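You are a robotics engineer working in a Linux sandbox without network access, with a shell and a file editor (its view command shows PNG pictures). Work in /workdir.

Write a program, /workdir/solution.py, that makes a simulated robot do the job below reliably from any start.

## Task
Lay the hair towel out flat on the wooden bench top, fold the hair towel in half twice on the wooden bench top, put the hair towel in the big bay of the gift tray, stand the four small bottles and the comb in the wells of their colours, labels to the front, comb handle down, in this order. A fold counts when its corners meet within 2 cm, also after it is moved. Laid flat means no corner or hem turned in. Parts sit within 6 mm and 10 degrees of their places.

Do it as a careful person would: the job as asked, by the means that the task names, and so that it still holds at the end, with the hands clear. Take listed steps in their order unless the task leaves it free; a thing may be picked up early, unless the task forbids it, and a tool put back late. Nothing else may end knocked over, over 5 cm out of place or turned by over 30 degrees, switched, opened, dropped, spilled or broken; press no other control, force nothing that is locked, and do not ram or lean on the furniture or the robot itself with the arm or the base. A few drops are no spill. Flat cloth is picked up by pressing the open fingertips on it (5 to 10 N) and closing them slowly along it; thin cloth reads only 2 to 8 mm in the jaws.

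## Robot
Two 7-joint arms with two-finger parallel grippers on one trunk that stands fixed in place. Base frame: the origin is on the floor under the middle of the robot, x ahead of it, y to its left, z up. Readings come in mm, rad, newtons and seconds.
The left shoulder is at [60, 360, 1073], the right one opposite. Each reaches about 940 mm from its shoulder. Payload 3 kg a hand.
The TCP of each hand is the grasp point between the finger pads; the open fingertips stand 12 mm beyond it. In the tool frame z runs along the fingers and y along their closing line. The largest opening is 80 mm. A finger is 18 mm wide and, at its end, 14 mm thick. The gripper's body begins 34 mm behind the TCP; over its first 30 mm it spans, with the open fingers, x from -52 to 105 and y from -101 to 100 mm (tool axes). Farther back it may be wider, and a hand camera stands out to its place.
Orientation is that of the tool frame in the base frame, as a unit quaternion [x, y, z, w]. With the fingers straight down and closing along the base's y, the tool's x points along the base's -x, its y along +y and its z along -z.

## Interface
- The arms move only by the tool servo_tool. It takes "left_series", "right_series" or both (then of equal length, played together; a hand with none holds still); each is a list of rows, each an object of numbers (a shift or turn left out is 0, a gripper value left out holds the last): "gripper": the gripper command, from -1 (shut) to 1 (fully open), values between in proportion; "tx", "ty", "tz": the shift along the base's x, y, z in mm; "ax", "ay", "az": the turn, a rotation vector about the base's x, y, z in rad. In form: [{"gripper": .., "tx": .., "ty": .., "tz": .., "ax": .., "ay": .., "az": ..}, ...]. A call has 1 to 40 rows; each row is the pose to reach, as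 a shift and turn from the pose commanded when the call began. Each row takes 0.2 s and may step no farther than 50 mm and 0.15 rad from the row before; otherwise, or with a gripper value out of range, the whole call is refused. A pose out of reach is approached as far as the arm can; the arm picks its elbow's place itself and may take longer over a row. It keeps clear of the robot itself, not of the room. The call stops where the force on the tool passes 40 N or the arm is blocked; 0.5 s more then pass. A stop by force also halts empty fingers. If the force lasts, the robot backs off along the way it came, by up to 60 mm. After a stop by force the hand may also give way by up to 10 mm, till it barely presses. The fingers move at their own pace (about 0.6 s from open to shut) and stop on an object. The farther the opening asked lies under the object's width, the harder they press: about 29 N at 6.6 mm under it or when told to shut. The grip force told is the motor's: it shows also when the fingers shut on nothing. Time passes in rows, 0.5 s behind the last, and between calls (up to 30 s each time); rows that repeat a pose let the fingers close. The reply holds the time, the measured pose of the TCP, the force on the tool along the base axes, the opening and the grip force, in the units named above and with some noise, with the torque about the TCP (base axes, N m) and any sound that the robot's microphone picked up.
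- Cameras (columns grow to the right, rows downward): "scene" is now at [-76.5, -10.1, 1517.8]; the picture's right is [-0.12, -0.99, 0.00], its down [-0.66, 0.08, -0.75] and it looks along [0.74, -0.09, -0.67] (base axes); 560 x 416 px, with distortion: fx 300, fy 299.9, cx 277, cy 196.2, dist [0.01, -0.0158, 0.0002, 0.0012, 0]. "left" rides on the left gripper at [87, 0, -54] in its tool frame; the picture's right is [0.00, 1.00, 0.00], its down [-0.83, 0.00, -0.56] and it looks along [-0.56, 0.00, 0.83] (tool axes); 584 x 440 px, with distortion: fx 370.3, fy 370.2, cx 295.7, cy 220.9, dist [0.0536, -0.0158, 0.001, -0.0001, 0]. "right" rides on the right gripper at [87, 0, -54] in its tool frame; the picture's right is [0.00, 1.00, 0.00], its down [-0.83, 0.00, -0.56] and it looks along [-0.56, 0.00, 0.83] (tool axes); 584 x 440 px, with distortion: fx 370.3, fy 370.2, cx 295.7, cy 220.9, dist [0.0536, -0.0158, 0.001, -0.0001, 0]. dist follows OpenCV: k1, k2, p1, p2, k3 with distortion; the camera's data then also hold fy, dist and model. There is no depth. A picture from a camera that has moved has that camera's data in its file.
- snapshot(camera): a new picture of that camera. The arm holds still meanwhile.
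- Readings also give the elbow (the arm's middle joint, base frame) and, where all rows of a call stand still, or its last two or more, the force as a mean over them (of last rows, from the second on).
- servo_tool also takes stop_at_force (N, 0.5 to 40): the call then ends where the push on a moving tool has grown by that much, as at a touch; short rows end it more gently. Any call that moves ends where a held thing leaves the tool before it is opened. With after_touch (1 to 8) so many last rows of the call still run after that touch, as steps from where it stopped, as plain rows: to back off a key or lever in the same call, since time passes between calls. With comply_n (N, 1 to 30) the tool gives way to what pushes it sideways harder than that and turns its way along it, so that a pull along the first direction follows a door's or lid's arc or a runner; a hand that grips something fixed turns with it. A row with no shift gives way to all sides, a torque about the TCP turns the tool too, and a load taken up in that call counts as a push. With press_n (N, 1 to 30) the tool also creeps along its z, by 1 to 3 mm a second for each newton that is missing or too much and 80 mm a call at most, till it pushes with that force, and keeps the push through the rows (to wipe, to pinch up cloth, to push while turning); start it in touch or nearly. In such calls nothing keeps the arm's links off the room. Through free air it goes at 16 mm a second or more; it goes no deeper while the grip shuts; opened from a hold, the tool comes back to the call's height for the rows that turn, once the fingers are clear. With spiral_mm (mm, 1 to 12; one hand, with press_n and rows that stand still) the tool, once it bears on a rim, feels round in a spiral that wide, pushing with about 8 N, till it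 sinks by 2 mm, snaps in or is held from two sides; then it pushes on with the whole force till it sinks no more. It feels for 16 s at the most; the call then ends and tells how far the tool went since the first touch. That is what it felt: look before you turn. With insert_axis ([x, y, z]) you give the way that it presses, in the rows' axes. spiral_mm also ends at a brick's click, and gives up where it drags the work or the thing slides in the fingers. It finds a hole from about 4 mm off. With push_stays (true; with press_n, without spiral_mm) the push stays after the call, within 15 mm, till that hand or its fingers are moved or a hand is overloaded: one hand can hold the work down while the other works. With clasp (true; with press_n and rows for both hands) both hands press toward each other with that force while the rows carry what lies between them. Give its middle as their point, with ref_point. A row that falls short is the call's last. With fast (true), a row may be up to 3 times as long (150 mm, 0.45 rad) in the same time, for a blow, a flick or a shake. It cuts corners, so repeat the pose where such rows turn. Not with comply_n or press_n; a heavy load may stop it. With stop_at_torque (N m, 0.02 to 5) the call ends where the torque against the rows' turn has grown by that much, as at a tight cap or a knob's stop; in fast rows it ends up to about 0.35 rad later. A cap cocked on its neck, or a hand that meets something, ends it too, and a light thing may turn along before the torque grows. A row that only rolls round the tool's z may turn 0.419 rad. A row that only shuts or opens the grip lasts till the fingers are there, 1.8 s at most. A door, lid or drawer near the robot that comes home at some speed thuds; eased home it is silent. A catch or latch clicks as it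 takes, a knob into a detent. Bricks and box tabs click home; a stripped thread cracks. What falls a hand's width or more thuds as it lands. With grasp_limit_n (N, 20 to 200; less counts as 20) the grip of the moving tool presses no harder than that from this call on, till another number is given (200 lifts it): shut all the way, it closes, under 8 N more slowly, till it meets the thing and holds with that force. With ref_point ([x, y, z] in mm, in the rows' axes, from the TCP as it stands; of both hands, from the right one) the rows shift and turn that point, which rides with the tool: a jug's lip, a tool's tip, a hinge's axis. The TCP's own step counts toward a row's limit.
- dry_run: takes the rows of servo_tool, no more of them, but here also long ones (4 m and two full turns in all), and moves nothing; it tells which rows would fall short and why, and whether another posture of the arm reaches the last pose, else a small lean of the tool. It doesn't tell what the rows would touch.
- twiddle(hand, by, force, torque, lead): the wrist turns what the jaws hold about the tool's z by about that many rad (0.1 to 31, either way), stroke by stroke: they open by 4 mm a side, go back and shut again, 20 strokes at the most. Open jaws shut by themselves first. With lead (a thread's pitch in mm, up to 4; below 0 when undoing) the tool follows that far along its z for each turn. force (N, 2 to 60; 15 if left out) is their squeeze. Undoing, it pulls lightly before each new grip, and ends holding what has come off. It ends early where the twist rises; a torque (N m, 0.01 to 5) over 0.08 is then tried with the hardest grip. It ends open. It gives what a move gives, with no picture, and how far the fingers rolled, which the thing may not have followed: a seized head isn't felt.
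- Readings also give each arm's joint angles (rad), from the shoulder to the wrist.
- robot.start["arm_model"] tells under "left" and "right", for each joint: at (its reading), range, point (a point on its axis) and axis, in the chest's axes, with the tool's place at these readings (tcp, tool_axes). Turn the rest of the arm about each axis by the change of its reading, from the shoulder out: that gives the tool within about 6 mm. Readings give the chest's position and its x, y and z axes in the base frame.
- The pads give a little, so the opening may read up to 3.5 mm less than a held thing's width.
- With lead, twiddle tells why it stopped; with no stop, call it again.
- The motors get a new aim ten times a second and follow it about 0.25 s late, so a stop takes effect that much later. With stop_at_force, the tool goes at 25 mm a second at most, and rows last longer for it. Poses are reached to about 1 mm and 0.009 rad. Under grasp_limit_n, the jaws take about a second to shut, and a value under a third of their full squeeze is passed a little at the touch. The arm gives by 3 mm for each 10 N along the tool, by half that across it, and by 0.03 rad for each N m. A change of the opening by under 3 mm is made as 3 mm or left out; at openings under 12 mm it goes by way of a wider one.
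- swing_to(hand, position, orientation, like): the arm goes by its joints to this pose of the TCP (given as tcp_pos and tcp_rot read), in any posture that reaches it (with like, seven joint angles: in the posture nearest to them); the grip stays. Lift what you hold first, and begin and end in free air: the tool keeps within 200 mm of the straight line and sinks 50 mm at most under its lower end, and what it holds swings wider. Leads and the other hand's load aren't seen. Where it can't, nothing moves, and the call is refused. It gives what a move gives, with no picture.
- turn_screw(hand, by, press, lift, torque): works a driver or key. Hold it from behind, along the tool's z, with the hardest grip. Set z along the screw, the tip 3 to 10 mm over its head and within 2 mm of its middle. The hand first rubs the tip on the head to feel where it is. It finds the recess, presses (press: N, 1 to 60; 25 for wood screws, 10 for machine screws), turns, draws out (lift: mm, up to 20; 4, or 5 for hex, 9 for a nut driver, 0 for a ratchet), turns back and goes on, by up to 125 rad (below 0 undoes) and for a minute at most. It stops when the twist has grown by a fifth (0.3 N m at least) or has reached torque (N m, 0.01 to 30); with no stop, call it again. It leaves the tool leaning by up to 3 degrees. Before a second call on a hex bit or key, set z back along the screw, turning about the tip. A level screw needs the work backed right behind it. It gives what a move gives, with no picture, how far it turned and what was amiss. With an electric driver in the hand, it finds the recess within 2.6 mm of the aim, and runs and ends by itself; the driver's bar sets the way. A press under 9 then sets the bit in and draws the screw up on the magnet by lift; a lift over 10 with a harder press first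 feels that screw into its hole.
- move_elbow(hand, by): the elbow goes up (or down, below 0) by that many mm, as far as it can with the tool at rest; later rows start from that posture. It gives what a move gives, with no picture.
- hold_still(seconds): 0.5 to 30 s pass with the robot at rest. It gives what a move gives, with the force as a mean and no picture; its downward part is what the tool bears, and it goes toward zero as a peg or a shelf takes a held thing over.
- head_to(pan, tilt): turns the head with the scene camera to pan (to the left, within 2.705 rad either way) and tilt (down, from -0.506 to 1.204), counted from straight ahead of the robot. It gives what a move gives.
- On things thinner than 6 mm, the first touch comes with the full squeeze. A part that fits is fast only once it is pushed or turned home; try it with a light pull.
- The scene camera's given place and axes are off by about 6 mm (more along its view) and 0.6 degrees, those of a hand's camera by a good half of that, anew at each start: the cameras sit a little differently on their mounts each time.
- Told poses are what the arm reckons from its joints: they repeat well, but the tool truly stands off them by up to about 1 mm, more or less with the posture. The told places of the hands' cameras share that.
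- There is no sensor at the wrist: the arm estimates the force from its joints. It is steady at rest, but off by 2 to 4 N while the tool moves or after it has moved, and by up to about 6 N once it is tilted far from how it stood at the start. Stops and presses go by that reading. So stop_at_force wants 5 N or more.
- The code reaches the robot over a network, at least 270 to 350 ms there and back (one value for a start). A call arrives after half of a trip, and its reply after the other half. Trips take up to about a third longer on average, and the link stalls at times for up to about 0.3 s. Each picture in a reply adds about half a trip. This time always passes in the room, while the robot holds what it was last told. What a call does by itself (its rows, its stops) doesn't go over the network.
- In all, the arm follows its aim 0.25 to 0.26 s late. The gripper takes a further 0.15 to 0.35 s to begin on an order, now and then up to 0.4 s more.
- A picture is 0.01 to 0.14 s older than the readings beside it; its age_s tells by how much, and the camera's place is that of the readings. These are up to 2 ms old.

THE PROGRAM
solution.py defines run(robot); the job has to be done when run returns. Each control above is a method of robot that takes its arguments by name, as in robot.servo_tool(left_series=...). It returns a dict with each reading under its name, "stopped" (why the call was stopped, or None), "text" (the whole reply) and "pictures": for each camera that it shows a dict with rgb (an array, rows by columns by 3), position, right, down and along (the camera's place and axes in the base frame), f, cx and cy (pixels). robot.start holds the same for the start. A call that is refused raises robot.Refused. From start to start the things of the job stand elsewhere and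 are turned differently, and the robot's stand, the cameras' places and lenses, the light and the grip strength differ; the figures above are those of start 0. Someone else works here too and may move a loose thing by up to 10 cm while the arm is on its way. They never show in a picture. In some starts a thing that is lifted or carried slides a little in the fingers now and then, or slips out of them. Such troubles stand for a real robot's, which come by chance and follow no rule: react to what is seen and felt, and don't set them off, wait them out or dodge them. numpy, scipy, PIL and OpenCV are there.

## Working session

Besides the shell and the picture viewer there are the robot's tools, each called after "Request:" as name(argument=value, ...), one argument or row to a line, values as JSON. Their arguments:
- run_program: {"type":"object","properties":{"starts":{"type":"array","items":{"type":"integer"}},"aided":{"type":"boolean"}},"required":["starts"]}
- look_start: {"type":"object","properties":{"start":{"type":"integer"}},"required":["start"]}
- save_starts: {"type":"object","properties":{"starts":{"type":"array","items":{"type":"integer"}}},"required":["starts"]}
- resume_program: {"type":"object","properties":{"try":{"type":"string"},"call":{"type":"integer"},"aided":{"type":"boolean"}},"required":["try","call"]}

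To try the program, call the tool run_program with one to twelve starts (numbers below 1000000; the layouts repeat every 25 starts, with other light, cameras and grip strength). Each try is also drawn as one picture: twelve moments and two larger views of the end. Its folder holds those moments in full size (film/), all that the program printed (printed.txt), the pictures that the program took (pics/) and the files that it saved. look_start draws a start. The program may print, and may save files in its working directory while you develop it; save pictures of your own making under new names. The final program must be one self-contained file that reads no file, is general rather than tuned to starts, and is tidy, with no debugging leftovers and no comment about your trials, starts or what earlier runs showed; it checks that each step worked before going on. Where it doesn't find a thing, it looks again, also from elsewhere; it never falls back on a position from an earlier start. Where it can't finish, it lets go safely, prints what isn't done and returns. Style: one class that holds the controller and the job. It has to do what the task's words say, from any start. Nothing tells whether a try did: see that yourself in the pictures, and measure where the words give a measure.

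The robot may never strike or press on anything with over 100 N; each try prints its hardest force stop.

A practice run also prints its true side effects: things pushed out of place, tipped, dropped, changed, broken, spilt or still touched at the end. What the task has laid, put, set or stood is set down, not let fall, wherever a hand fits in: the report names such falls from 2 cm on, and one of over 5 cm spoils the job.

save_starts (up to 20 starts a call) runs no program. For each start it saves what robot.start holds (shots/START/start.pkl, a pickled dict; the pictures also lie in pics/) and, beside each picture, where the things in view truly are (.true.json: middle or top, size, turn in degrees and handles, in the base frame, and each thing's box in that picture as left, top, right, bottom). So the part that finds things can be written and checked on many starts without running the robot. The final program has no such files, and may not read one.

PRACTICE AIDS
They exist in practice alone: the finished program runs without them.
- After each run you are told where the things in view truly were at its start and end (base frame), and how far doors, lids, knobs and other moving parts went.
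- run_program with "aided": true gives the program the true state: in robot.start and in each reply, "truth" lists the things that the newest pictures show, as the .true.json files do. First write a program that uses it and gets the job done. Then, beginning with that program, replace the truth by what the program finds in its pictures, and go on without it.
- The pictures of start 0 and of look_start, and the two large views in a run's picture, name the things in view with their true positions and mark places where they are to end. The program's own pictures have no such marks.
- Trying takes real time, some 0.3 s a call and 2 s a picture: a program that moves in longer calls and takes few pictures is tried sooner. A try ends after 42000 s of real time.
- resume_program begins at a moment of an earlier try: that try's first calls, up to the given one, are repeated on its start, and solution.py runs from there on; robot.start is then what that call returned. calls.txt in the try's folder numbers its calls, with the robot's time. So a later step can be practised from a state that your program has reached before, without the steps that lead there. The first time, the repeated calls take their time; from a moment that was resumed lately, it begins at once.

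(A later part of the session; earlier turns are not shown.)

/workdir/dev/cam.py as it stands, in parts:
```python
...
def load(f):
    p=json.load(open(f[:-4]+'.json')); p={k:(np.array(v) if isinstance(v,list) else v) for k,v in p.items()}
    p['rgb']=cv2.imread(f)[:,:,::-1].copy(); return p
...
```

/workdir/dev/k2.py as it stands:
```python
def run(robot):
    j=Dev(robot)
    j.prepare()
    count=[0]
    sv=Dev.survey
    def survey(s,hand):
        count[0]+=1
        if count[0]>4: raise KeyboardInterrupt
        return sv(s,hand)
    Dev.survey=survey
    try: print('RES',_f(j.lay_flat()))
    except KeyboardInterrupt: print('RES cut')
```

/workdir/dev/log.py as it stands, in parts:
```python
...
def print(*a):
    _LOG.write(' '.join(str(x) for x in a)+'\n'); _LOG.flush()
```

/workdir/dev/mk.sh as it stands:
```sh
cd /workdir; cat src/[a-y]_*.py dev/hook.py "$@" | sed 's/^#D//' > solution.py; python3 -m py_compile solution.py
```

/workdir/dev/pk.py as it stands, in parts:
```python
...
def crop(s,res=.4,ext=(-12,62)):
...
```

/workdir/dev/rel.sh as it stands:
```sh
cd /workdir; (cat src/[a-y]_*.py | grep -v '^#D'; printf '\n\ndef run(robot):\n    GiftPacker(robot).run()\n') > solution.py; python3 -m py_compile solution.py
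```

```bash
cd /workdir && sed -n 186,233p src/a_head.py; python3 - <<'EOF'
import pickle,glob,numpy as np
H=pickle.load(open('/workdir/runs/073_start1039/states.pkl','rb')); print('resume',H[-1][2]['cast'])
C=[]
for f in glob.glob('/workdir/runs/0[4-6]*/states.pkl'):
    try: c=pickle.load(open(f,'rb'))[-1][2]['cast']; C+=[np.array(v,float) for v in c.values()]
    except Exception: pass
C=np.array([c for c in C if c.shape==(2,)]); print(len(C),C.min(0),C.max(0))
EOF
```

```text
def sample(picture, image, points, outside=0.):
    """Values of a one-channel image where the points in space appear."""
    uv = project(picture, points)
    return map_coordinates(image, [uv[..., 1], uv[..., 0]], order=1, cval=outside)


def colours(picture, blur=0.8):
    """Log ratios of red and of blue to green, which shadows leave alone, and log brightness."""
    log = np.log(cv2.GaussianBlur(picture['rgb'].astype(np.float32), (0, 0), blur) + 3)
    cast = picture.get('cast', (0., 0.))
    return log[..., 0] - log[..., 1] - cast[0], log[..., 2] - log[..., 1] - cast[1], log[..., 1]


def colour_cast(picture, low, high):
    """A camera's tint, from a window of the bench that is mostly bare."""
    grid = at_height(np.mgrid[low[0]:high[0]:6, low[1]:high[1]:6].reshape(2, -1).T, BENCH)
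    red, blue = (sample(picture, tint, grid, np.nan) for tint in colours({**picture, 'cast': (0., 0.)}, 2.)[:2])
    low, high = np.nanpercentile(red + blue, (10, 35))
    wood = (red + blue >= low) & (red + blue <= high)
    return np.median(red[wood]) - WOOD[0], np.median(blue[wood]) - WOOD[1]


def pinkness(picture):
    red, blue, _ = colours(picture)
    return np.minimum.reduce([red + 0.65 * blue - 0.15, red - 0.11, blue + 0.12, 0.75 * red + 0.14 - blue])


def towel_outline(picture, low, high, z=BENCH + 3):
    """Outline of the largest pink patch in a window of the bench: anticlockwise, a point per mm."""
    grid = np.stack(np.meshgrid(np.arange(low[0], high[0]), np.arange(low[1], high[1]), indexing='ij'), -1)
    mask = (sample(picture, pinkness(picture), at_height(grid, z), -1.) > 0).astype(np.uint8)
    mask = cv2.morphologyEx(mask, cv2.MORPH_CLOSE, np.ones((3, 3), np.uint8))
    contours = cv2.findContours(mask, cv2.RETR_EXTERNAL, cv2.CHAIN_APPROX_NONE)[0]
    if not contours or max(map(cv2.contourArea, contours)) < 1200:
        return None
    ring = max(contours, key=cv2.contourArea)[:, 0, ::-1] + np.asarray(low, float)
    ring = gaussian_filter1d(ring, 1., 0, mode='wrap')
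    ring = np.vstack([ring, ring[:1]])
    run = np.r_[0, np.cumsum(np.linalg.norm(np.diff(ring, axis=0), axis=1))]
    ring = np.stack([np.interp(np.arange(run[-1]), run, ring[:, k]) for k in (0, 1)], 1)
    if area(ring) < 0:
        ring = ring[::-1]
    # Seen at a slant, the thickness of the cloth widens its outline.
    along = np.roll(ring, -4, 0) - np.roll(ring, 4, 0)
    inward = np.stack([-along[:, 1], along[:, 0]], 1) / np.maximum(np.linalg.norm(along, axis=1), 1e-6)[:, None]
    slant = np.abs(((ring - picture['position'][:2]) * inward).sum(1)) / (picture['position'][2] - z)
    return ring + inward * np.minimum(2.5 * slant, 4.)[:, None]

resume {'right': (np.float32(0.008336417), np.float32(0.0027475655)), 'left': (np.float32(0.21253037), np.float32(0.22123185))}
276 [-0.1721274  -0.10675907] [0.09960239 0.11480948]
```

```bash
cd /workdir && sed -i "s/^    j.prepare()$/    j.prepare(); j.go({'left':j.viewpoint(j.spot(175,290),500.,0.,5.)},rest=1); j.cast['left']=colour_cast(j.picture('left'),(530,-230),(950,-90))/" dev/k2.py && sh dev/mk.sh dev/k2.py && echo built
```

```text
built
```

Request:
resume_program(
  try="069_start1039",
  call=733,
  aided=true,
)

```text
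start 1039: the program ran to its end; ended at 2060 s after 45 calls; force stops 0; side effects: none; picture: runs/074_start1039/film.png
truly, at the start (base frame, mm): hair towel middle [720.0, 21.0, 810.0], its own corners [[825.0, 66.0, 783.0], [696.0, -3.0, 784.0], [613.0, 92.0, 784.0], [845.0, -1.0, 783.0]], 19% lying open; wooden bench top top [770.0, -250.0, 780.0], turned -90.0 degrees; big bay of the gift tray top [667.0, -340.0, 784.0], turned -90.0 degrees; mini shampoo middle [583.0, -699.0, 833.0], turned 94.0 degrees; mini conditioner middle [628.0, -595.0, 841.0], turned -105.0 degrees; hair oil middle [658.0, -494.0, 829.0], turned -117.0 degrees; hair serum middle [568.0, -615.0, 833.0], turned -90.0 degrees; comb middle [568.0, -559.0, 855.0], turned -90.0 degrees
truly, at the end (base frame, mm): hair towel middle [695.0, 148.0, 784.0], its own corners [[843.0, 356.0, 789.0], [846.0, -59.0, 790.0], [563.0, -58.0, 791.0], [547.0, 353.0, 789.0]], 99% lying open; big bay of the gift tray top [667.0, -340.0, 784.0], turned -90.0 degrees; sponge middle [850.0, 420.0, 796.0]; measuring jug middle [1045.0, 390.0, 852.0], turned -90.0 degrees; lab beaker middle [995.0, 125.0, 827.0], turned -180.0 degrees; kitchen scale tare button middle [1094.0, 130.0, 799.0], slid to -0.0 (shut 0.0, open 2.0); gift tray middle [705.0, -340.0, 798.0], turned -90.0 degrees; conditioner bottle middle [1176.0, -13.0, 941.0], turned -91.0 degrees; conditioner bottle middle [1174.0, -99.0, 941.0], turned -89.0 degrees; conditioner bottle middle [1188.0, -185.0, 941.0], turned -86.0 degrees; kitchen scale middle [1180.0, 185.0, 789.0], turned -90.0 degrees; surface cleaner bottle middle [1230.0, 410.0, 892.0], turned 180.0 degrees; conditioner bottle middle [1184.0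, -280.0, 941.0], turned -90.0 degrees; conditioner bottle middle [1255.0, -19.0, 941.0], turned -92.0 degrees; conditioner bottle middle [1255.0, -93.0, 941.0], turned -88.0 degrees
truly, parts that move: kitchen scale tare button slides from 0 (shut) to 2 (open) mm: -0 at the start, -0 to -0 on the way, -0 at the end; flip lid turns from 0 (shut) to 165 (open) degrees: 0 at the start, 0 to 0 on the way, 0 at the end
```

```bash
cd /workdir && cp release_069.py solution.py; cut -c1-230 runs/074_start1039/log.txt
```

```text
  traysupport 0.65
#13 t1990 measure_tray [] -> None | w 80.0 80.0 | 
  front 516.00 0.96
#22 t2006 survey [left] -> [pic arr] | w 80.0 80.0 | [[547, 338, 785], [572, -79, 783], [828, -50, 817], [842, 356, 784]] 0.98
#22 t2006 flat_corners  -> [{left:<548,334 -45 a89 f0.4> right:<570,-81 49 a88 f0.1>} {left:<844,349 -136 a82 f1.3> right:<853,-59 132 a84 f6.9>}] | w 80.0 80.0 | 
#24 t2011 close_up [left <844,349 -136 a82 f1.3>] -> <840,356 -131 a92 f0.7> | w 80.0 80.0 | 
#25 t2011 close_up [right <853,-59 132 a84 f6.9>] -> <842,-46 146 a90 f10.6> | w 80.0 80.0 | 
Laying the towel out: a far corner does not lie flat.
#26 t2016 near_hem  -> {left:<548,334 -45 a89 f0.4> right:<570,-81 49 a88 f0.1>} | w 80.0 80.0 | 
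#28 t2021 close_up [left <548,334 -45 a89 f0.4>] -> <547,338 -42 a89 f4.1> | w 80.0 80.0 | 
#29 t2021 close_up [right <570,-81 49 a88 f0.1>] -> <572,-77 48 a88 f1.8> | w 80.0 80.0 | 
   PINCH press 7.5 l 3.1/4.0 r 2.3/7.6 l 2.9/6.9 r 2.3/7.6 -> l 3.6/7.1 w4.2 q3 0.33 r 3.3/7.2 w4.5 q3 0.46
#35 t2033 pinch  -> None | w 4.2 4.2 | [[586, 335, 829], [614, -73, 829], [831, -49, 817], [838, 357, 784]] 0.87
#38 t2042 drape [149.00 358.00 297.00] -> None | w 4.2 4.2 | [[804, 354, 797], [806, -54, 793], [563, -58, 791], [547, 353, 789]] 0.90
#39 t2046 let_go [left right] -> None | w 44.2 44.2 | [[843, 356, 789], [846, -59, 790], [563, -58, 791], [547, 353, 789]] 0.99
#42 t2054 survey [left] -> [pic arr] | w 80.0 80.0 | [[843, 356, 789], [846, -59, 790], [563, -58, 791], [547, 353, 789]] 0.99
#42 t2054 flat_corners  -> [{left:<547,351 -47 a85 f0.4> right:<563,-63 51 a76 f3.6>} {left:<845,351 -133 a88 f0.4> right:<849,-64 135 a86 f0.4>}] | w 80.0 80.0 | 
#44 t2058 close_up [left <845,351 -133 a88 f0.4>] -> <843,355 -136 a92 f0.9> | w 80.0 80.0 | 
#45 t2058 close_up [right <849,-64 135 a86 f0.4>] -> <848,-55 136 a91 f0.5> | w 80.0 80.0 | 
RES [{left:<547,351 -47 a85 f0.4> right:<563,-63 51 a76 f3.6>} {left:<843,355 -136 a92 f0.9> right:<848,-55 136 a91 f0.5>}]
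```

```bash
cd /workdir && sh dev/rel.sh && python3 dev/lint.py | tail -8; diff release_069.py solution.py; cp solution.py release_075.py; rm -rf src_v075; cp -r src src_v075; awk 'length>120' solution.py | wc -l
```

```text
undefined top gap
undefined top on
nodoc guesses
nodoc choices
nodoc way_by
nodoc __init__
set()
1273a1274,1284
>     def confirm_flat(self, near, far):
>         """Like flat_corners, with the far corners as the hands see them from close by."""
>         self.go({hand: Aim(vec(*(corner.tip + 30 * corner.into), BENCH + 130), -SIDE[hand] * 90., None, 80.)
>                  for hand, corner in far.items()}, rest=1)
>         far = {hand: self.close_up(hand, corner) for hand, corner in far.items()}
>         if max(corner.flaw for corner in far.values()) < 8:
>             return near, far
>         print('Laying the towel out: a far corner does not lie flat.')
>         self.park('right')
>         return None
> 
1342c1353
<                 if flat := self.flat_corners(picture, ring):
---
>                 if (flat := self.flat_corners(picture, ring)) and (flat := self.confirm_flat(*flat)):
1398,1402d1408
<         self.go({hand: Aim(vec(*(corner.tip + 30 * corner.into), BENCH + 130), -SIDE[hand] * 90., None, 80.)
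<                  for hand, corner in far.items()}, rest=1)
<         far = {hand: self.close_up(hand, corner) for hand, corner in far.items()}
<         if max(corner.flaw for corner in far.values()) > 8:
<             raise Setback('a far corner does not lie flat')
0
```

Request:
run_program(
  starts=[1028,1030,1032,1034,1036,1038,1040,1041,1042,1044,1046,1064],
)

```text
start 1028: the program ran to its end; ended at 1723 s after 676 calls; force stops 0; side effects: none; picture: runs/075_start1028/film.png
truly, at the start (base frame, mm): hair towel middle [704.0, 199.0, 810.0], its own corners [[799.0, 265.0, 783.0], [688.0, 172.0, 784.0], [593.0, 249.0, 783.0], [826.0, 199.0, 788.0]], 19% lying open; wooden bench top top [770.0, -50.0, 780.0], turned -90.0 degrees; big bay of the gift tray top [667.0, -140.0, 784.0], turned -90.0 degrees; mini shampoo middle [725.0, -377.0, 833.0], turned 123.0 degrees; mini conditioner middle [628.0, -395.0, 841.0], turned -105.0 degrees; hair oil middle [562.0, -492.0, 821.0], turned -17.0 degrees; hair serum middle [568.0, -415.0, 833.0], turned -90.0 degrees; comb middle [568.0, -359.0, 855.0], turned -90.0 degrees; kit board middle [600.0, -355.0, 795.0], turned -90.0 degrees; gift tray middle [705.0, -140.0, 798.0], turned -90.0 degrees
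truly, at the end (base frame, mm): hair towel middle [667.0, -142.0, 796.0], its own corners [[559.0, -210.0, 791.0], [562.0, -211.0, 799.0], [572.0, -207.0, 807.0], [571.0, -212.0, 787.0]], 26% lying open; wooden bench top top [770.0, -50.0, 780.0], turned -90.0 degrees; big bay of the gift tray top [667.0, -140.0, 784.0], turned -90.0 degrees; mini shampoo middle [833.0, -63.0, 837.0], turned -90.0 degrees; mini conditioner middle [834.0, -112.0, 837.0], turned -91.0 degrees; hair oil middle [833.0, -157.0, 825.0], turned 1.0 degrees; hair serum middle [833.0, -191.0, 829.0], turned -180.0 degrees; comb middle [830.0, -226.0, 852.0], turned 180.0 degrees; kit board middle [599.0, -355.0, 795.0], turned -90.0 degrees
truly, parts that move: flip lid turns from 0 (shut) to 165 (open) degrees: 0 at the start, 0 to 0 on the way, 0 at the end; flip lid turns from 0 (shut) to 165 (open) degrees: 0 at the start, 0 to 0 on the way, 0 at the end; flip lid turns from 0 (shut) to 165 (open) degrees: 0 at the start, 0 to 0 on the way, 0 at the end; kitchen scale tare button slides from 0 (shut) to 2 (open) mm: -0 at the start, -0 to -0 on the way, -0 at the end; flip lid turns from 0 (shut) to 165 (open) degrees: 0 at the start, 0 to 0 on the way, 0 at the end; flip lid turns from 0 (shut) to 165 (open) degrees: 0 at the start, 0 to 0 on the way, 0 at the end
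Folding the towel: the corners do not meet.
Folding the towel: the corners do not meet.
Laying the towel out: the corner is out of reach.
Laying the towel out: the corner is out of reach.
Laying the towel out: stopped in row 12 (left hand): the held thing left the tool; the commanded pose is now the measured one.
Laying the towel out: stopped in row 20 (left hand): the held thing left the tool; the commanded pose is now the measured one.
Done.

start 1030: the program ran to its end; ended at 992 s after 447 calls; force stops 0; side effects: none; picture: runs/075_start1030/film.png
truly, at the start (base frame, mm): hair towel middle [743.0, 123.0, 808.0], its own corners [[822.0, 197.0, 783.0], [724.0, 89.0, 783.0], [624.0, 179.0, 783.0], [870.0, 156.0, 785.0]], 20% lying open; wooden bench top top [770.0, -150.0, 780.0], turned -90.0 degrees; big bay of the gift tray top [667.0, -240.0, 784.0], turned -90.0 degrees; mini shampoo middle [660.0, -626.0, 833.0], turned -119.0 degrees; mini conditioner middle [628.0, -495.0, 841.0], turned -105.0 degrees; hair oil middle [742.0, -487.0, 821.0], turned 82.0 degrees; hair serum middle [568.0, -515.0, 833.0], turned -90.0 degrees; comb middle [568.0, -459.0, 855.0], turned -90.0 degrees
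truly, at the end (base frame, mm): hair towel middle [671.0, -242.0, 797.0], its own corners [[559.0, -298.0, 791.0], [561.0, -305.0, 799.0], [570.0, -303.0, 806.0], [571.0, -304.0, 787.0]], 26% lying open; wooden bench top top [770.0, -150.0, 780.0], turned -90.0 degrees; big bay of the gift tray top [668.0, -240.0, 784.0], turned -90.0 degrees; mini shampoo middle [834.0, -164.0, 837.0], turned -89.0 degrees; mini conditioner middle [834.0, -212.0, 837.0], turned -90.0 degrees; hair oil middle [834.0, -257.0, 825.0], turned 180.0 degrees; hair serum middle [834.0, -291.0, 829.0], turned 177.0 degrees; comb middle [838.0, -325.0, 851.0], turned -1.0 degrees; kit board middle [601.0, -455.0, 795.0], turned -90.0 degrees
truly, parts that move: flip lid turns from 0 (shut) to 165 (open) degrees: 0 at the start, 0 to 0 on the way, 0 at the end; kitchen scale tare button slides from 0 (shut) to 2 (open) mm: -0 at the start, -0 to -0 on the way, -0 at the end; flip lid turns from 0 (shut) to 165 (open) degrees: 0 at the start, 0 to 0 on the way, 0 at the end; flip lid turns from 0 (shut) to 165 (open) degrees: 0 at the start, 0 to 0 on the way, 0 at the end; flip lid turns from 0 (shut) to 165 (open) degrees: 0 at the start, 0 to 0 on the way, 0 at the end; flip lid turns from 0 (shut) to 165 (open) degrees: 0 at the start, 0 to 0 on the way, 0 at the end
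Standing the things in their wells: stopped in row 3 (right hand): the held thing left the tool; the commanded pose is now the measured one.
Standing the things in their wells: stopped in row 5 (right hand): the held thing left the tool; the commanded pose is now the measured one.
Standing the things in their wells: the comb does not go in.
Done.

start 1032: the program ran to its end; ended at 1290 s after 536 calls; force stops 0; side effects: none; picture: runs/075_start1032/film.png
truly, at the start (base frame, mm): hair towel middle [720.0, 80.0, 810.0], its own corners [[822.0, 130.0, 783.0], [700.0, 52.0, 783.0], [613.0, 145.0, 783.0], [844.0, 68.0, 787.0]], 19% lying open; wooden bench top top [770.0, -150.0, 780.0], turned -90.0 degrees; big bay of the gift tray top [667.0, -240.0, 784.0], turned -90.0 degrees; mini shampoo middle [641.0, -613.0, 798.0], turned 2.0 degrees; mini conditioner middle [624.0, -493.0, 841.0], turned -105.0 degrees; hair oil middle [734.0, -442.0, 821.0], turned -175.0 degrees; hair serum middle [564.0, -512.0, 833.0], turned -90.0 degrees; comb middle [564.0, -456.0, 855.0], turned -90.0 degrees; kit board middle [596.0, -452.0, 795.0], turned -90.0 degrees; gift tray middle [705.0, -240.0, 798.0], turned -90.0 degrees
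truly, at the end (base frame, mm): hair towel middle [668.0, -240.0, 796.0], its own corners [[567.0, -301.0, 787.0], [567.0, -305.0, 804.0], [559.0, -303.0, 799.0], [555.0, -296.0, 795.0]], 26% lying open; wooden bench top top [770.0, -150.0, 780.0], turned -90.0 degrees; big bay of the gift tray top [667.0, -239.0, 784.0], turned -90.0 degrees; mini shampoo middle [833.0, -162.0, 837.0], turned -92.0 degrees; mini conditioner middle [833.0, -212.0, 837.0], turned -90.0 degrees; hair oil middle [832.0, -255.0, 825.0], turned -179.0 degrees; hair serum middle [833.0, -290.0, 829.0], turned -180.0 degrees; comb middle [836.0, -325.0, 851.0], turned 0.0 degrees; kit board middle [596.0, -452.0, 795.0], turned -90.0 degrees
truly, parts that move: flip lid turns from 0 (shut) to 165 (open) degrees: 0 at the start, 0 to 0 on the way, 0 at the end; kitchen scale tare button slides from 0 (shut) to 2 (open) mm: -0 at the start, -0 to -0 on the way, -0 at the end; top drawer unit drawer slides from 0 (shut) to 455 (open) mm: 0 at the start, 0 to 0 on the way, 0 at the end; flip lid turns from 0 (shut) to 165 (open) degrees: 0 at the start, 0 to 0 on the way, 0 at the end; flip lid turns from 0 (shut) to 165 (open) degrees: 0 at the start, 0 to 0 on the way, 0 at the end; flip lid turns from 0 (shut) to 165 (open) degrees: 0 at the start, 0 to 0 on the way, 0 at the end; flip lid turns from 0 (shut) to 165 (open) degrees: 0 at the start, 0 to 0 on the way, 0 at the end
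Folding the towel: the corners have moved apart.
Laying the towel out: the left hand has no hold on the cloth.
Done.

start 1034: the program ran to its end; ended at 1023 s after 450 calls; force stops 0; side effects: none; picture: runs/075_start1034/film.png
truly, at the start (base frame, mm): hair towel middle [693.0, 22.0, 809.0], its own corners [[798.0, 66.0, 783.0], [670.0, -3.0, 783.0], [585.0, 88.0, 784.0], [820.0, 14.0, 786.0]], 19% lying open; wooden bench top top [770.0, -200.0, 780.0], turned -90.0 degrees; big bay of the gift tray top [667.0, -290.0, 784.0], turned -90.0 degrees; mini shampoo middle [757.0, -608.0, 833.0], turned -112.0 degrees; mini conditioner middle [628.0, -545.0, 841.0], turned -105.0 degrees; hair oil middle [697.0, -524.0, 821.0], turned 74.0 degrees; hair serum middle [568.0, -565.0, 833.0], turned -90.0 degrees; comb middle [568.0, -509.0, 855.0], turned -90.0 degrees; kit board middle [600.0, -505.0, 795.0], turned -90.0 degrees; gift tray middle [705.0, -290.0, 798.0], turned -90.0 degrees
truly, at the end (base frame, mm): hair towel middle [668.0, -291.0, 796.0], its own corners [[568.0, -354.0, 787.0], [567.0, -353.0, 809.0], [560.0, -354.0, 798.0], [557.0, -349.0, 794.0]], 26% lying open; wooden bench top top [770.0, -200.0, 780.0], turned -90.0 degrees; big bay of the gift tray top [667.0, -290.0, 784.0], turned -90.0 degrees; mini shampoo middle [833.0, -213.0, 837.0], turned -90.0 degrees; mini conditioner middle [833.0, -261.0, 837.0], turned -90.0 degrees; hair oil middle [833.0, -306.0, 825.0], turned -179.0 degrees; hair serum middle [833.0, -341.0, 829.0], turned 178.0 degrees; comb middle [836.0, -375.0, 851.0], turned 0.0 degrees; kit board middle [600.0, -505.0, 795.0], turned -89.0 degrees
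truly, parts that move: flip lid turns from 0 (shut) to 165 (open) degrees: 0 at the start, 0 to 0 on the way, 0 at the end; kitchen scale tare button slides from 0 (shut) to 2 (open) mm: -0 at the start, -0 to -0 on the way, -0 at the end; flip lid turns from 0 (shut) to 165 (open) degrees: 0 at the start, 0 to 0 on the way, 0 at the end; flip lid turns from 0 (shut) to 165 (open) degrees: 0 at the start, 0 to 0 on the way, 0 at the end; flip lid turns from 0 (shut) to 165 (open) degrees: 0 at the start, 0 to 0 on the way, 0 at the end; flip lid turns from 0 (shut) to 165 (open) degrees: 0 at the start, 0 to 0 on the way, 0 at the end
Folding the towel: the corners do not meet.
Done.

start 1036: the program ran to its end; ended at 688 s after 311 calls; force stops 0; side effects: none; picture: runs/075_start1036/film.png
truly, at the start (base frame, mm): hair towel middle [707.0, 35.0, 810.0], its own corners [[792.0, 109.0, 783.0], [692.0, 6.0, 785.0], [581.0, 73.0, 783.0], [835.0, 66.0, 797.0]], 19% lying open; wooden bench top top [770.0, -250.0, 780.0], turned -90.0 degrees; big bay of the gift tray top [667.0, -340.0, 784.0], turned -90.0 degrees; mini shampoo middle [537.0, -685.0, 833.0], turned 69.0 degrees; mini conditioner middle [628.0, -595.0, 841.0], turned -105.0 degrees; hair oil middle [749.0, -615.0, 821.0], turned 132.0 degrees; hair serum middle [568.0, -615.0, 833.0], turned -90.0 degrees; comb middle [568.0, -559.0, 855.0], turned -90.0 degrees
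truly, at the end (base frame, mm): hair towel middle [668.0, -342.0, 796.0], its own corners [[558.0, -399.0, 792.0], [556.0, -403.0, 801.0], [568.0, -407.0, 804.0], [567.0, -406.0, 788.0]], 26% lying open; wooden bench top top [770.0, -250.0, 780.0], turned -90.0 degrees; big bay of the gift tray top [666.0, -340.0, 784.0], turned -90.0 degrees; mini shampoo middle [833.0, -265.0, 837.0], turned -91.0 degrees; mini conditioner middle [832.0, -314.0, 837.0], turned -91.0 degrees; hair oil middle [832.0, -357.0, 825.0], turned -178.0 degrees; hair serum middle [832.0, -392.0, 829.0], turned 179.0 degrees; comb middle [836.0, -427.0, 852.0], turned 0.0 degrees; kit board middle [599.0, -555.0, 795.0], turned -90.0 degrees
truly, parts that move: flip lid turns from 0 (shut) to 165 (open) degrees: 0 at the start, 0 to 0 on the way, 0 at the end; kitchen scale tare button slides from 0 (shut) to 2 (open) mm: -0 at the start, -0 to -0 on the way, -0 at the end; flip lid turns from 0 (shut) to 165 (open) degrees: 0 at the start, 0 to 0 on the way, 0 at the end; flip lid turns from 0 (shut) to 165 (open) degrees: 0 at the start, 0 to 0 on the way, 0 at the end; flip lid turns from 0 (shut) to 165 (open) degrees: 0 at the start, 0 to 0 on the way, 0 at the end; flip lid turns from 0 (shut) to 165 (open) degrees: 0 at the start, 0 to 0 on the way, 0 at the end; flip lid turns from 0 (shut) to 165 (open) degrees: 0 at the start, 0 to 0 on the way, 0 at the end
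Done.

start 1038: the program ran to its end; ended at 721 s after 315 calls; force stops 0; side effects: none; picture: runs/075_start1038/film.png
truly, at the start (base frame, mm): hair towel middle [658.0, 52.0, 803.0], its own corners [[772.0, 98.0, 783.0], [638.0, 38.0, 785.0], [567.0, 146.0, 784.0], [727.0, -64.0, 784.0]], 24% lying open; wooden bench top top [770.0, -150.0, 780.0], turned -90.0 degrees; big bay of the gift tray top [667.0, -240.0, 784.0], turned -90.0 degrees; mini shampoo middle [763.0, -448.0, 833.0], turned -107.0 degrees; mini conditioner middle [628.0, -495.0, 841.0], turned -105.0 degrees; hair oil middle [604.0, -593.0, 821.0], turned -2.0 degrees; hair serum middle [568.0, -515.0, 833.0], turned -90.0 degrees; comb middle [568.0, -459.0, 855.0], turned -90.0 degrees; kit board middle [600.0, -455.0, 795.0], turned -90.0 degrees; gift tray middle [705.0, -240.0, 798.0], turned -90.0 degrees
truly, at the end (base frame, mm): hair towel middle [669.0, -240.0, 796.0], its own corners [[571.0, -304.0, 787.0], [568.0, -306.0, 807.0], [563.0, -306.0, 797.0], [558.0, -300.0, 795.0]], 26% lying open; wooden bench top top [770.0, -150.0, 780.0], turned -90.0 degrees; big bay of the gift tray top [668.0, -239.0, 784.0], turned -90.0 degrees; mini shampoo middle [834.0, -163.0, 837.0], turned -91.0 degrees; mini conditioner middle [834.0, -211.0, 837.0], turned -90.0 degrees; hair oil middle [834.0, -256.0, 825.0], turned 180.0 degrees; hair serum middle [834.0, -291.0, 829.0], turned -180.0 degrees; comb middle [837.0, -325.0, 852.0], turned 0.0 degrees; kit board middle [600.0, -455.0, 795.0], turned -90.0 degrees
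truly, parts that move: flip lid turns from 0 (shut) to 165 (open) degrees: 0 at the start, 0 to 0 on the way, 0 at the end; kitchen scale tare button slides from 0 (shut) to 2 (open) mm: -0 at the start, -0 to -0 on the way, -0 at the end; flip lid turns from 0 (shut) to 165 (open) degrees: 0 at the start, 0 to 0 on the way, 0 at the end; flip lid turns from 0 (shut) to 165 (open) degrees: 0 at the start, 0 to 0 on the way, 0 at the end; flip lid turns from 0 (shut) to 165 (open) degrees: 0 at the start, 0 to 0 on the way, 0 at the end; flip lid turns from 0 (shut) to 165 (open) degrees: 0 at the start, 0 to 0 on the way, 0 at the end
Done.

start 1040: the program ran to its end; ended at 946 s after 418 calls; force stops 0; side effects: none; picture: runs/075_start1040/film.png
truly, at the start (base frame, mm): hair towel middle [699.0, 66.0, 808.0], its own corners [[813.0, 76.0, 783.0], [681.0, 39.0, 783.0], [642.0, 178.0, 783.0], [701.0, -11.0, 784.0]], 20% lying open; wooden bench top top [770.0, -150.0, 780.0], turned -90.0 degrees; big bay of the gift tray top [667.0, -240.0, 784.0], turned -90.0 degrees; mini shampoo middle [621.0, -594.0, 833.0], turned -147.0 degrees; mini conditioner middle [628.0, -495.0, 841.0], turned -105.0 degrees; hair oil middle [722.0, -414.0, 821.0], turned 44.0 degrees; hair serum middle [568.0, -515.0, 833.0], turned -90.0 degrees; comb middle [568.0, -459.0, 855.0], turned -90.0 degrees; gift tray middle [705.0, -240.0, 798.0], turned -90.0 degrees; kit board middle [600.0, -455.0, 795.0], turned -90.0 degrees
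truly, at the end (base frame, mm): hair towel middle [668.0, -239.0, 796.0], its own corners [[569.0, -303.0, 787.0], [567.0, -305.0, 807.0], [560.0, -304.0, 798.0], [558.0, -300.0, 793.0]], 26% lying open; wooden bench top top [770.0, -150.0, 780.0], turned -90.0 degrees; big bay of the gift tray top [667.0, -238.0, 784.0], turned -90.0 degrees; mini shampoo middle [833.0, -161.0, 837.0], turned -90.0 degrees; mini conditioner middle [833.0, -210.0, 837.0], turned -91.0 degrees; hair oil middle [833.0, -254.0, 825.0], turned 1.0 degrees; hair serum middle [833.0, -289.0, 829.0], turned -179.0 degrees; comb middle [836.0, -323.0, 852.0], turned 0.0 degrees; kit board middle [600.0, -455.0, 795.0], turned -90.0 degrees
truly, parts that move: flip lid turns from 0 (shut) to 165 (open) degrees: 0 at the start, 0 to 0 on the way, 0 at the end; flip lid turns from 0 (shut) to 165 (open) degrees: 0 at the start, 0 to 0 on the way, 0 at the end; flip lid turns from 0 (shut) to 165 (open) degrees: 0 at the start, 0 to 0 on the way, 0 at the end; kitchen scale tare button slides from 0 (shut) to 2 (open) mm: -0 at the start, -0 to -0 on the way, -0 at the end; flip lid turns from 0 (shut) to 165 (open) degrees: 0 at the start, 0 to 0 on the way, 0 at the end
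Standing the things in their wells: stopped in row 3 (right hand): the held thing left the tool; the commanded pose is now the measured one.
Standing the things in their wells: the conditioner has slid in the fingers.
Standing the things in their wells: the conditioner has slid in the fingers.
Done.

start 1041: the program ran to its end; ended at 931 s after 408 calls; force stops 0; side effects: none; picture: runs/075_start1041/film.png
truly, at the start (base frame, mm): hair towel middle [608.0, 13.0, 807.0], its own corners [[725.0, 25.0, 783.0], [593.0, -13.0, 783.0], [544.0, 126.0, 783.0], [613.0, -69.0, 783.0]], 21% lying open; wooden bench top top [770.0, -250.0, 780.0], turned -90.0 degrees; big bay of the gift tray top [667.0, -340.0, 784.0], turned -90.0 degrees; mini shampoo middle [530.0, -692.0, 833.0], turned -96.0 degrees; mini conditioner middle [628.0, -595.0, 841.0], turned -105.0 degrees; hair oil middle [706.0, -656.0, 821.0], turned 38.0 degrees; hair serum middle [568.0, -615.0, 833.0], turned -90.0 degrees; comb middle [568.0, -559.0, 855.0], turned -90.0 degrees
truly, at the end (base frame, mm): hair towel middle [672.0, -341.0, 796.0], its own corners [[572.0, -404.0, 787.0], [572.0, -406.0, 805.0], [563.0, -406.0, 799.0], [562.0, -402.0, 794.0]], 26% lying open; wooden bench top top [770.0, -250.0, 780.0], turned -90.0 degrees; big bay of the gift tray top [668.0, -339.0, 784.0], turned -90.0 degrees; mini shampoo middle [834.0, -263.0, 837.0], turned -91.0 degrees; mini conditioner middle [834.0, -311.0, 837.0], turned -90.0 degrees; hair oil middle [835.0, -356.0, 825.0], turned 178.0 degrees; hair serum middle [834.0, -390.0, 829.0], turned -180.0 degrees; comb middle [839.0, -426.0, 852.0], turned 0.0 degrees; kit board middle [599.0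, -555.0, 795.0], turned -90.0 degrees
truly, parts that move: flip lid turns from 0 (shut) to 165 (open) degrees: 0 at the start, 0 to 0 on the way, 0 at the end; flip lid turns from 0 (shut) to 165 (open) degrees: 0 at the start, 0 to 0 on the way, 0 at the end; flip lid turns from 0 (shut) to 165 (open) degrees: 0 at the start, 0 to 0 on the way, 0 at the end; kitchen scale tare button slides from 0 (shut) to 2 (open) mm: -0 at the start, -0 to -0 on the way, -0 at the end; flip lid turns from 0 (shut) to 165 (open) degrees: 0 at the start, 0 to 0 on the way, 0 at the end; flip lid turns from 0 (shut) to 165 (open) degrees: 0 at the start, 0 to 0 on the way, 0 at the end
Standing the things in their wells: the shampoo has slid in the fingers.
Done.

start 1042: the program ran to its end; ended at 696 s after 313 calls; force stops 0; side effects: none; picture: runs/075_start1042/film.png
truly, at the start (base frame, mm): hair towel middle [742.0, 141.0, 809.0], its own corners [[845.0, 187.0, 783.0], [717.0, 118.0, 785.0], [635.0, 212.0, 784.0], [866.0, 125.0, 784.0]], 19% lying open; wooden bench top top [770.0, -150.0, 780.0], turned -90.0 degrees; big bay of the gift tray top [667.0, -240.0, 784.0], turned -90.0 degrees; mini shampoo middle [731.0, -459.0, 833.0], turned -55.0 degrees; mini conditioner middle [628.0, -495.0, 841.0], turned -105.0 degrees; hair oil middle [651.0, -669.0, 821.0], turned 50.0 degrees; hair serum middle [568.0, -515.0, 833.0], turned -90.0 degrees; comb middle [568.0, -459.0, 855.0], turned -90.0 degrees
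truly, at the end (base frame, mm): hair towel middle [667.0, -241.0, 796.0], its own corners [[560.0, -305.0, 791.0], [561.0, -311.0, 800.0], [573.0, -307.0, 807.0], [572.0, -312.0, 788.0]], 26% lying open; wooden bench top top [770.0, -150.0, 780.0], turned -90.0 degrees; big bay of the gift tray top [668.0, -240.0, 784.0], turned -90.0 degrees; mini shampoo middle [834.0, -164.0, 837.0], turned -90.0 degrees; mini conditioner middle [834.0, -212.0, 837.0], turned -90.0 degrees; hair oil middle [834.0, -257.0, 825.0], turned -180.0 degrees; hair serum middle [833.0, -291.0, 829.0], turned 179.0 degrees; comb middle [837.0, -326.0, 851.0], turned 0.0 degrees; kit board middle [600.0, -455.0, 795.0], turned -90.0 degrees
truly, parts that move: flip lid turns from 0 (shut) to 165 (open) degrees: 0 at the start, 0 to 0 on the way, 0 at the end; kitchen scale tare button slides from 0 (shut) to 2 (open) mm: -0 at the start, -0 to -0 on the way, -0 at the end; top drawer unit drawer slides from 0 (shut) to 455 (open) mm: 0 at the start, 0 to 0 on the way, 0 at the end; flip lid turns from 0 (shut) to 165 (open) degrees: 0 at the start, 0 to 0 on the way, 0 at the end; flip lid turns from 0 (shut) to 165 (open) degrees: 0 at the start, 0 to 0 on the way, 0 at the end; flip lid turns from 0 (shut) to 165 (open) degrees: 0 at the start, 0 to 0 on the way, 0 at the end; flip lid turns from 0 (shut) to 165 (open) degrees: 0 at the start, 0 to 0 on the way, 0 at the end
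Done.

start 1044: the program ran to its end; ended at 3245 s after 1222 calls; force stops 0; side effects: none; picture: runs/075_start1044/film.png
truly, at the start (base frame, mm): hair towel middle [672.0, 196.0, 809.0], its own corners [[775.0, 248.0, 783.0], [652.0, 168.0, 783.0], [564.0, 262.0, 783.0], [799.0, 177.0, 786.0]], 19% lying open; wooden bench top top [770.0, -100.0, 780.0], turned -90.0 degrees; big bay of the gift tray top [667.0, -190.0, 784.0], turned -90.0 degrees; mini shampoo middle [731.0, -465.0, 833.0], turned -166.0 degrees; mini conditioner middle [625.0, -438.0, 841.0], turned -103.0 degrees; hair oil middle [743.0, -385.0, 821.0], turned -7.0 degrees; hair serum middle [565.0, -460.0, 833.0], turned -88.0 degrees; comb middle [564.0, -403.0, 855.0], turned -88.0 degrees; kit board middle [596.0, -399.0, 795.0], turned -88.0 degrees; gift tray middle [705.0, -190.0, 798.0], turned -90.0 degrees
truly, at the end (base frame, mm): hair towel middle [670.0, -192.0, 796.0], its own corners [[564.0, -256.0, 800.0], [559.0, -252.0, 792.0], [571.0, -255.0, 787.0], [569.0, -255.0, 808.0]], 26% lying open; wooden bench top top [770.0, -100.0, 780.0], turned -90.0 degrees; big bay of the gift tray top [669.0, -191.0, 784.0], turned -90.0 degrees; mini shampoo middle [834.0, -115.0, 837.0], turned -89.0 degrees; mini conditioner middle [835.0, -163.0, 837.0], turned -90.0 degrees; hair oil middle [835.0, -208.0, 825.0], turned 180.0 degrees; hair serum middle [835.0, -242.0, 829.0], turned 178.0 degrees; comb middle [839.0, -277.0, 852.0], turned 0.0 degrees; kit board middle [595.0, -399.0, 795.0], turned -88.0 degrees
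truly, parts that move: flip lid turns from 0 (shut) to 165 (open) degrees: 0 at the start, 0 to 0 on the way, 0 at the end; kitchen scale tare button slides from 0 (shut) to 2 (open) mm: -0 at the start, -0 to -0 on the way, -0 at the end; flip lid turns from 0 (shut) to 165 (open) degrees: 0 at the start, 0 to 0 on the way, 0 at the end; flip lid turns from 0 (shut) to 165 (open) degrees: 0 at the start, 0 to 0 on the way, 0 at the end; flip lid turns from 0 (shut) to 165 (open) degrees: 0 at the start, 0 to 0 on the way, 0 at the end
Folding the towel: the corners do not meet.
Laying the towel out: the corner is out of reach.
Folding the towel: the corners have moved apart.
Laying the towel out: stopped in row 13 (left hand): the held thing left the tool; the commanded pose is now the measured one.
Laying the towel out: stopped in row 2 (right hand): the held thing left the tool; the commanded pose is now the measured one.
Laying the towel out: stopped in row 2 (left hand): the held thing left the tool; the commanded pose is now the measured one.
Laying the towel out: stopped in row 9 (left hand): the held thing left the tool; the commanded pose is now the measured one.
Folding the towel: the corners do not meet.
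Laying the towel out: the left hand has no hold on the cloth.
Done.

start 1046: the program ran to its end; ended at 861 s after 370 calls; force stops 0; side effects: none; picture: runs/075_start1046/film.png
truly, at the start (base frame, mm): hair towel middle [658.0, 132.0, 809.0], its own corners [[762.0, 179.0, 783.0], [632.0, 109.0, 784.0], [552.0, 203.0, 784.0], [780.0, 106.0, 784.0]], 19% lying open; wooden bench top top [770.0, -150.0, 780.0], turned -90.0 degrees; big bay of the gift tray top [667.0, -240.0, 784.0], turned -90.0 degrees; mini shampoo middle [739.0, -452.0, 833.0], turned 20.0 degrees; mini conditioner middle [622.0, -492.0, 841.0], turned -107.0 degrees; hair oil middle [593.0, -609.0, 821.0], turned -153.0 degrees; hair serum middle [561.0, -510.0, 833.0], turned -92.0 degrees; comb middle [563.0, -454.0, 855.0], turned -92.0 degrees; kit board middle [595.0, -452.0, 795.0], turned -92.0 degrees; gift tray middle [705.0, -240.0, 798.0], turned -90.0 degrees
truly, at the end (base frame, mm): hair towel middle [668.0, -240.0, 796.0], its own corners [[570.0, -303.0, 787.0], [568.0, -305.0, 805.0], [560.0, -306.0, 800.0], [560.0, -302.0, 794.0]], 26% lying open; wooden bench top top [770.0, -150.0, 780.0], turned -90.0 degrees; big bay of the gift tray top [667.0, -239.0, 784.0], turned -90.0 degrees; mini shampoo middle [833.0, -162.0, 837.0], turned -88.0 degrees; mini conditioner middle [833.0, -211.0, 837.0], turned -90.0 degrees; hair oil middle [834.0, -256.0, 825.0], turned -178.0 degrees; hair serum middle [833.0, -290.0, 829.0], turned 180.0 degrees; comb middle [837.0, -325.0, 851.0], turned 0.0 degrees; kit board middle [595.0, -451.0, 795.0], turned -92.0 degrees
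truly, parts that move: flip lid turns from 0 (shut) to 165 (open) degrees: 0 at the start, 0 to 0 on the way, 0 at the end; kitchen scale tare button slides from 0 (shut) to 2 (open) mm: -0 at the start, -0 to -0 on the way, -0 at the end; flip lid turns from 0 (shut) to 165 (open) degrees: 0 at the start, 0 to 0 on the way, 0 at the end; flip lid turns from 0 (shut) to 165 (open) degrees: 0 at the start, 0 to 0 on the way, 0 at the end; flip lid turns from 0 (shut) to 165 (open) degrees: 0 at the start, 0 to 0 on the way, 0 at the end; flip lid turns from 0 (shut) to 165 (open) degrees: 0 at the start, 0 to 0 on the way, 0 at the end
Done.

start 1064: the program ran to its end; ended at 842 s after 365 calls; force stops 0; side effects: none; picture: runs/075_start1064/film.png
truly, at the start (base frame, mm): hair towel middle [720.0, 21.0, 810.0], its own corners [[825.0, 66.0, 783.0], [696.0, -3.0, 784.0], [613.0, 92.0, 784.0], [845.0, -1.0, 783.0]], 19% lying open; wooden bench top top [770.0, -250.0, 780.0], turned -90.0 degrees; big bay of the gift tray top [667.0, -340.0, 784.0], turned -90.0 degrees; mini shampoo middle [583.0, -699.0, 833.0], turned 94.0 degrees; mini conditioner middle [628.0, -595.0, 841.0], turned -105.0 degrees; hair oil middle [658.0, -494.0, 829.0], turned -117.0 degrees; hair serum middle [568.0, -615.0, 833.0], turned -90.0 degrees; comb middle [568.0, -559.0, 855.0], turned -90.0 degrees
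truly, at the end (base frame, mm): hair towel middle [667.0, -341.0, 796.0], its own corners [[567.0, -404.0, 787.0], [567.0, -406.0, 805.0], [559.0, -405.0, 799.0], [556.0, -400.0, 794.0]], 26% lying open; wooden bench top top [770.0, -250.0, 780.0], turned -90.0 degrees; big bay of the gift tray top [667.0, -340.0, 784.0], turned -90.0 degrees; mini shampoo middle [833.0, -265.0, 837.0], turned -91.0 degrees; mini conditioner middle [834.0, -313.0, 837.0], turned -89.0 degrees; hair oil middle [833.0, -358.0, 825.0], turned -1.0 degrees; hair serum middle [833.0, -393.0, 829.0], turned -178.0 degrees; comb middle [836.0, -427.0, 852.0], turned 0.0 degrees; kit board middle [599.0, -555.0, 795.0], turned -90.0 degrees
truly, parts that move: flip lid turns from 0 (shut) to 165 (open) degrees: 0 at the start, 0 to 0 on the way, 0 at the end; kitchen scale tare button slides from 0 (shut) to 2 (open) mm: -0 at the start, -0 to -0 on the way, -0 at the end; flip lid turns from 0 (shut) to 165 (open) degrees: 0 at the start, 0 to 0 on the way, 0 at the end; flip lid turns from 0 (shut) to 165 (open) degrees: 0 at the start, 0 to 0 on the way, 0 at the end; flip lid turns from 0 (shut) to 165 (open) degrees: 0 at the start, 0 to 0 on the way, 0 at the end; flip lid turns from 0 (shut) to 165 (open) degrees: 0 at the start, 0 to 0 on the way, 0 at the end; flip lid turns from 0 (shut) to 165 (open) degrees: 0 at the start, 0 to 0 on the way, 0 at the end
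Done.
```

```bash
cd /workdir && cmp solution.py release_075.py && echo same && wc -l solution.py && ls -d runs/075_start* && python3 -c "
from PIL import Image
import glob
for f in sorted(glob.glob('runs/075_start*/film.png')):
    print(f, Image.open(f).size)
"; ls runs/075_start1028 runs/075_start1028/film
```

```text
same
1893 solution.py
runs/075_start1028
runs/075_start1030
runs/075_start1032
runs/075_start1034
runs/075_start1036
runs/075_start1038
runs/075_start1040
runs/075_start1041
runs/075_start1042
runs/075_start1044
runs/075_start1046
runs/075_start1064
runs/075_start1028/film.png (1280, 1000)
runs/075_start1030/film.png (1280, 1000)
runs/075_start1032/film.png (1280, 1000)
runs/075_start1034/film.png (1280, 1000)
runs/075_start1036/film.png (1280, 1000)
runs/075_start1038/film.png (1280, 1000)
runs/075_start1040/film.png (1280, 1000)
runs/075_start1041/film.png (1280, 1000)
runs/075_start1042/film.png (1280, 1000)
runs/075_start1044/film.png (1280, 1000)
runs/075_start1046/film.png (1280, 1000)
runs/075_start1064/film.png (1280, 1000)
runs/075_start1028:
calls.txt
film
film.png
pics
printed.txt
solution.py

runs/075_start1028/film:
00_0s.png
01_52s.png
02_94s.png
03_156s.png
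04_260s.png
05_412s.png
06_577s.png
07_801s.png
08_989s.png
09_1221s.png
10_1430s.png
11_1723s.png
```

```bash
cd /workdir && python3 -c "
from PIL import Image, ImageDraw
import glob
fs=sorted(glob.glob('runs/075_start*/film.png'))
for part in range(2):
    M=Image.new('RGB',(640*3,400*2))
    for i,f in enumerate(fs[part*6:part*6+6]):
        im=Image.open(f).convert('RGB').crop((640,600,1280,1000))
        ImageDraw.Draw(im).text((5,385),f.split('/')[1],fill=(255,255,0))
        M.paste(im,((i%3)*640,(i//3)*400))
    M.save(f'/tmp/end_montage_{part}.png')
"; for d in runs/075_start*; do cmp $d/solution.py solution.py; done
```

```text
(no output)
```

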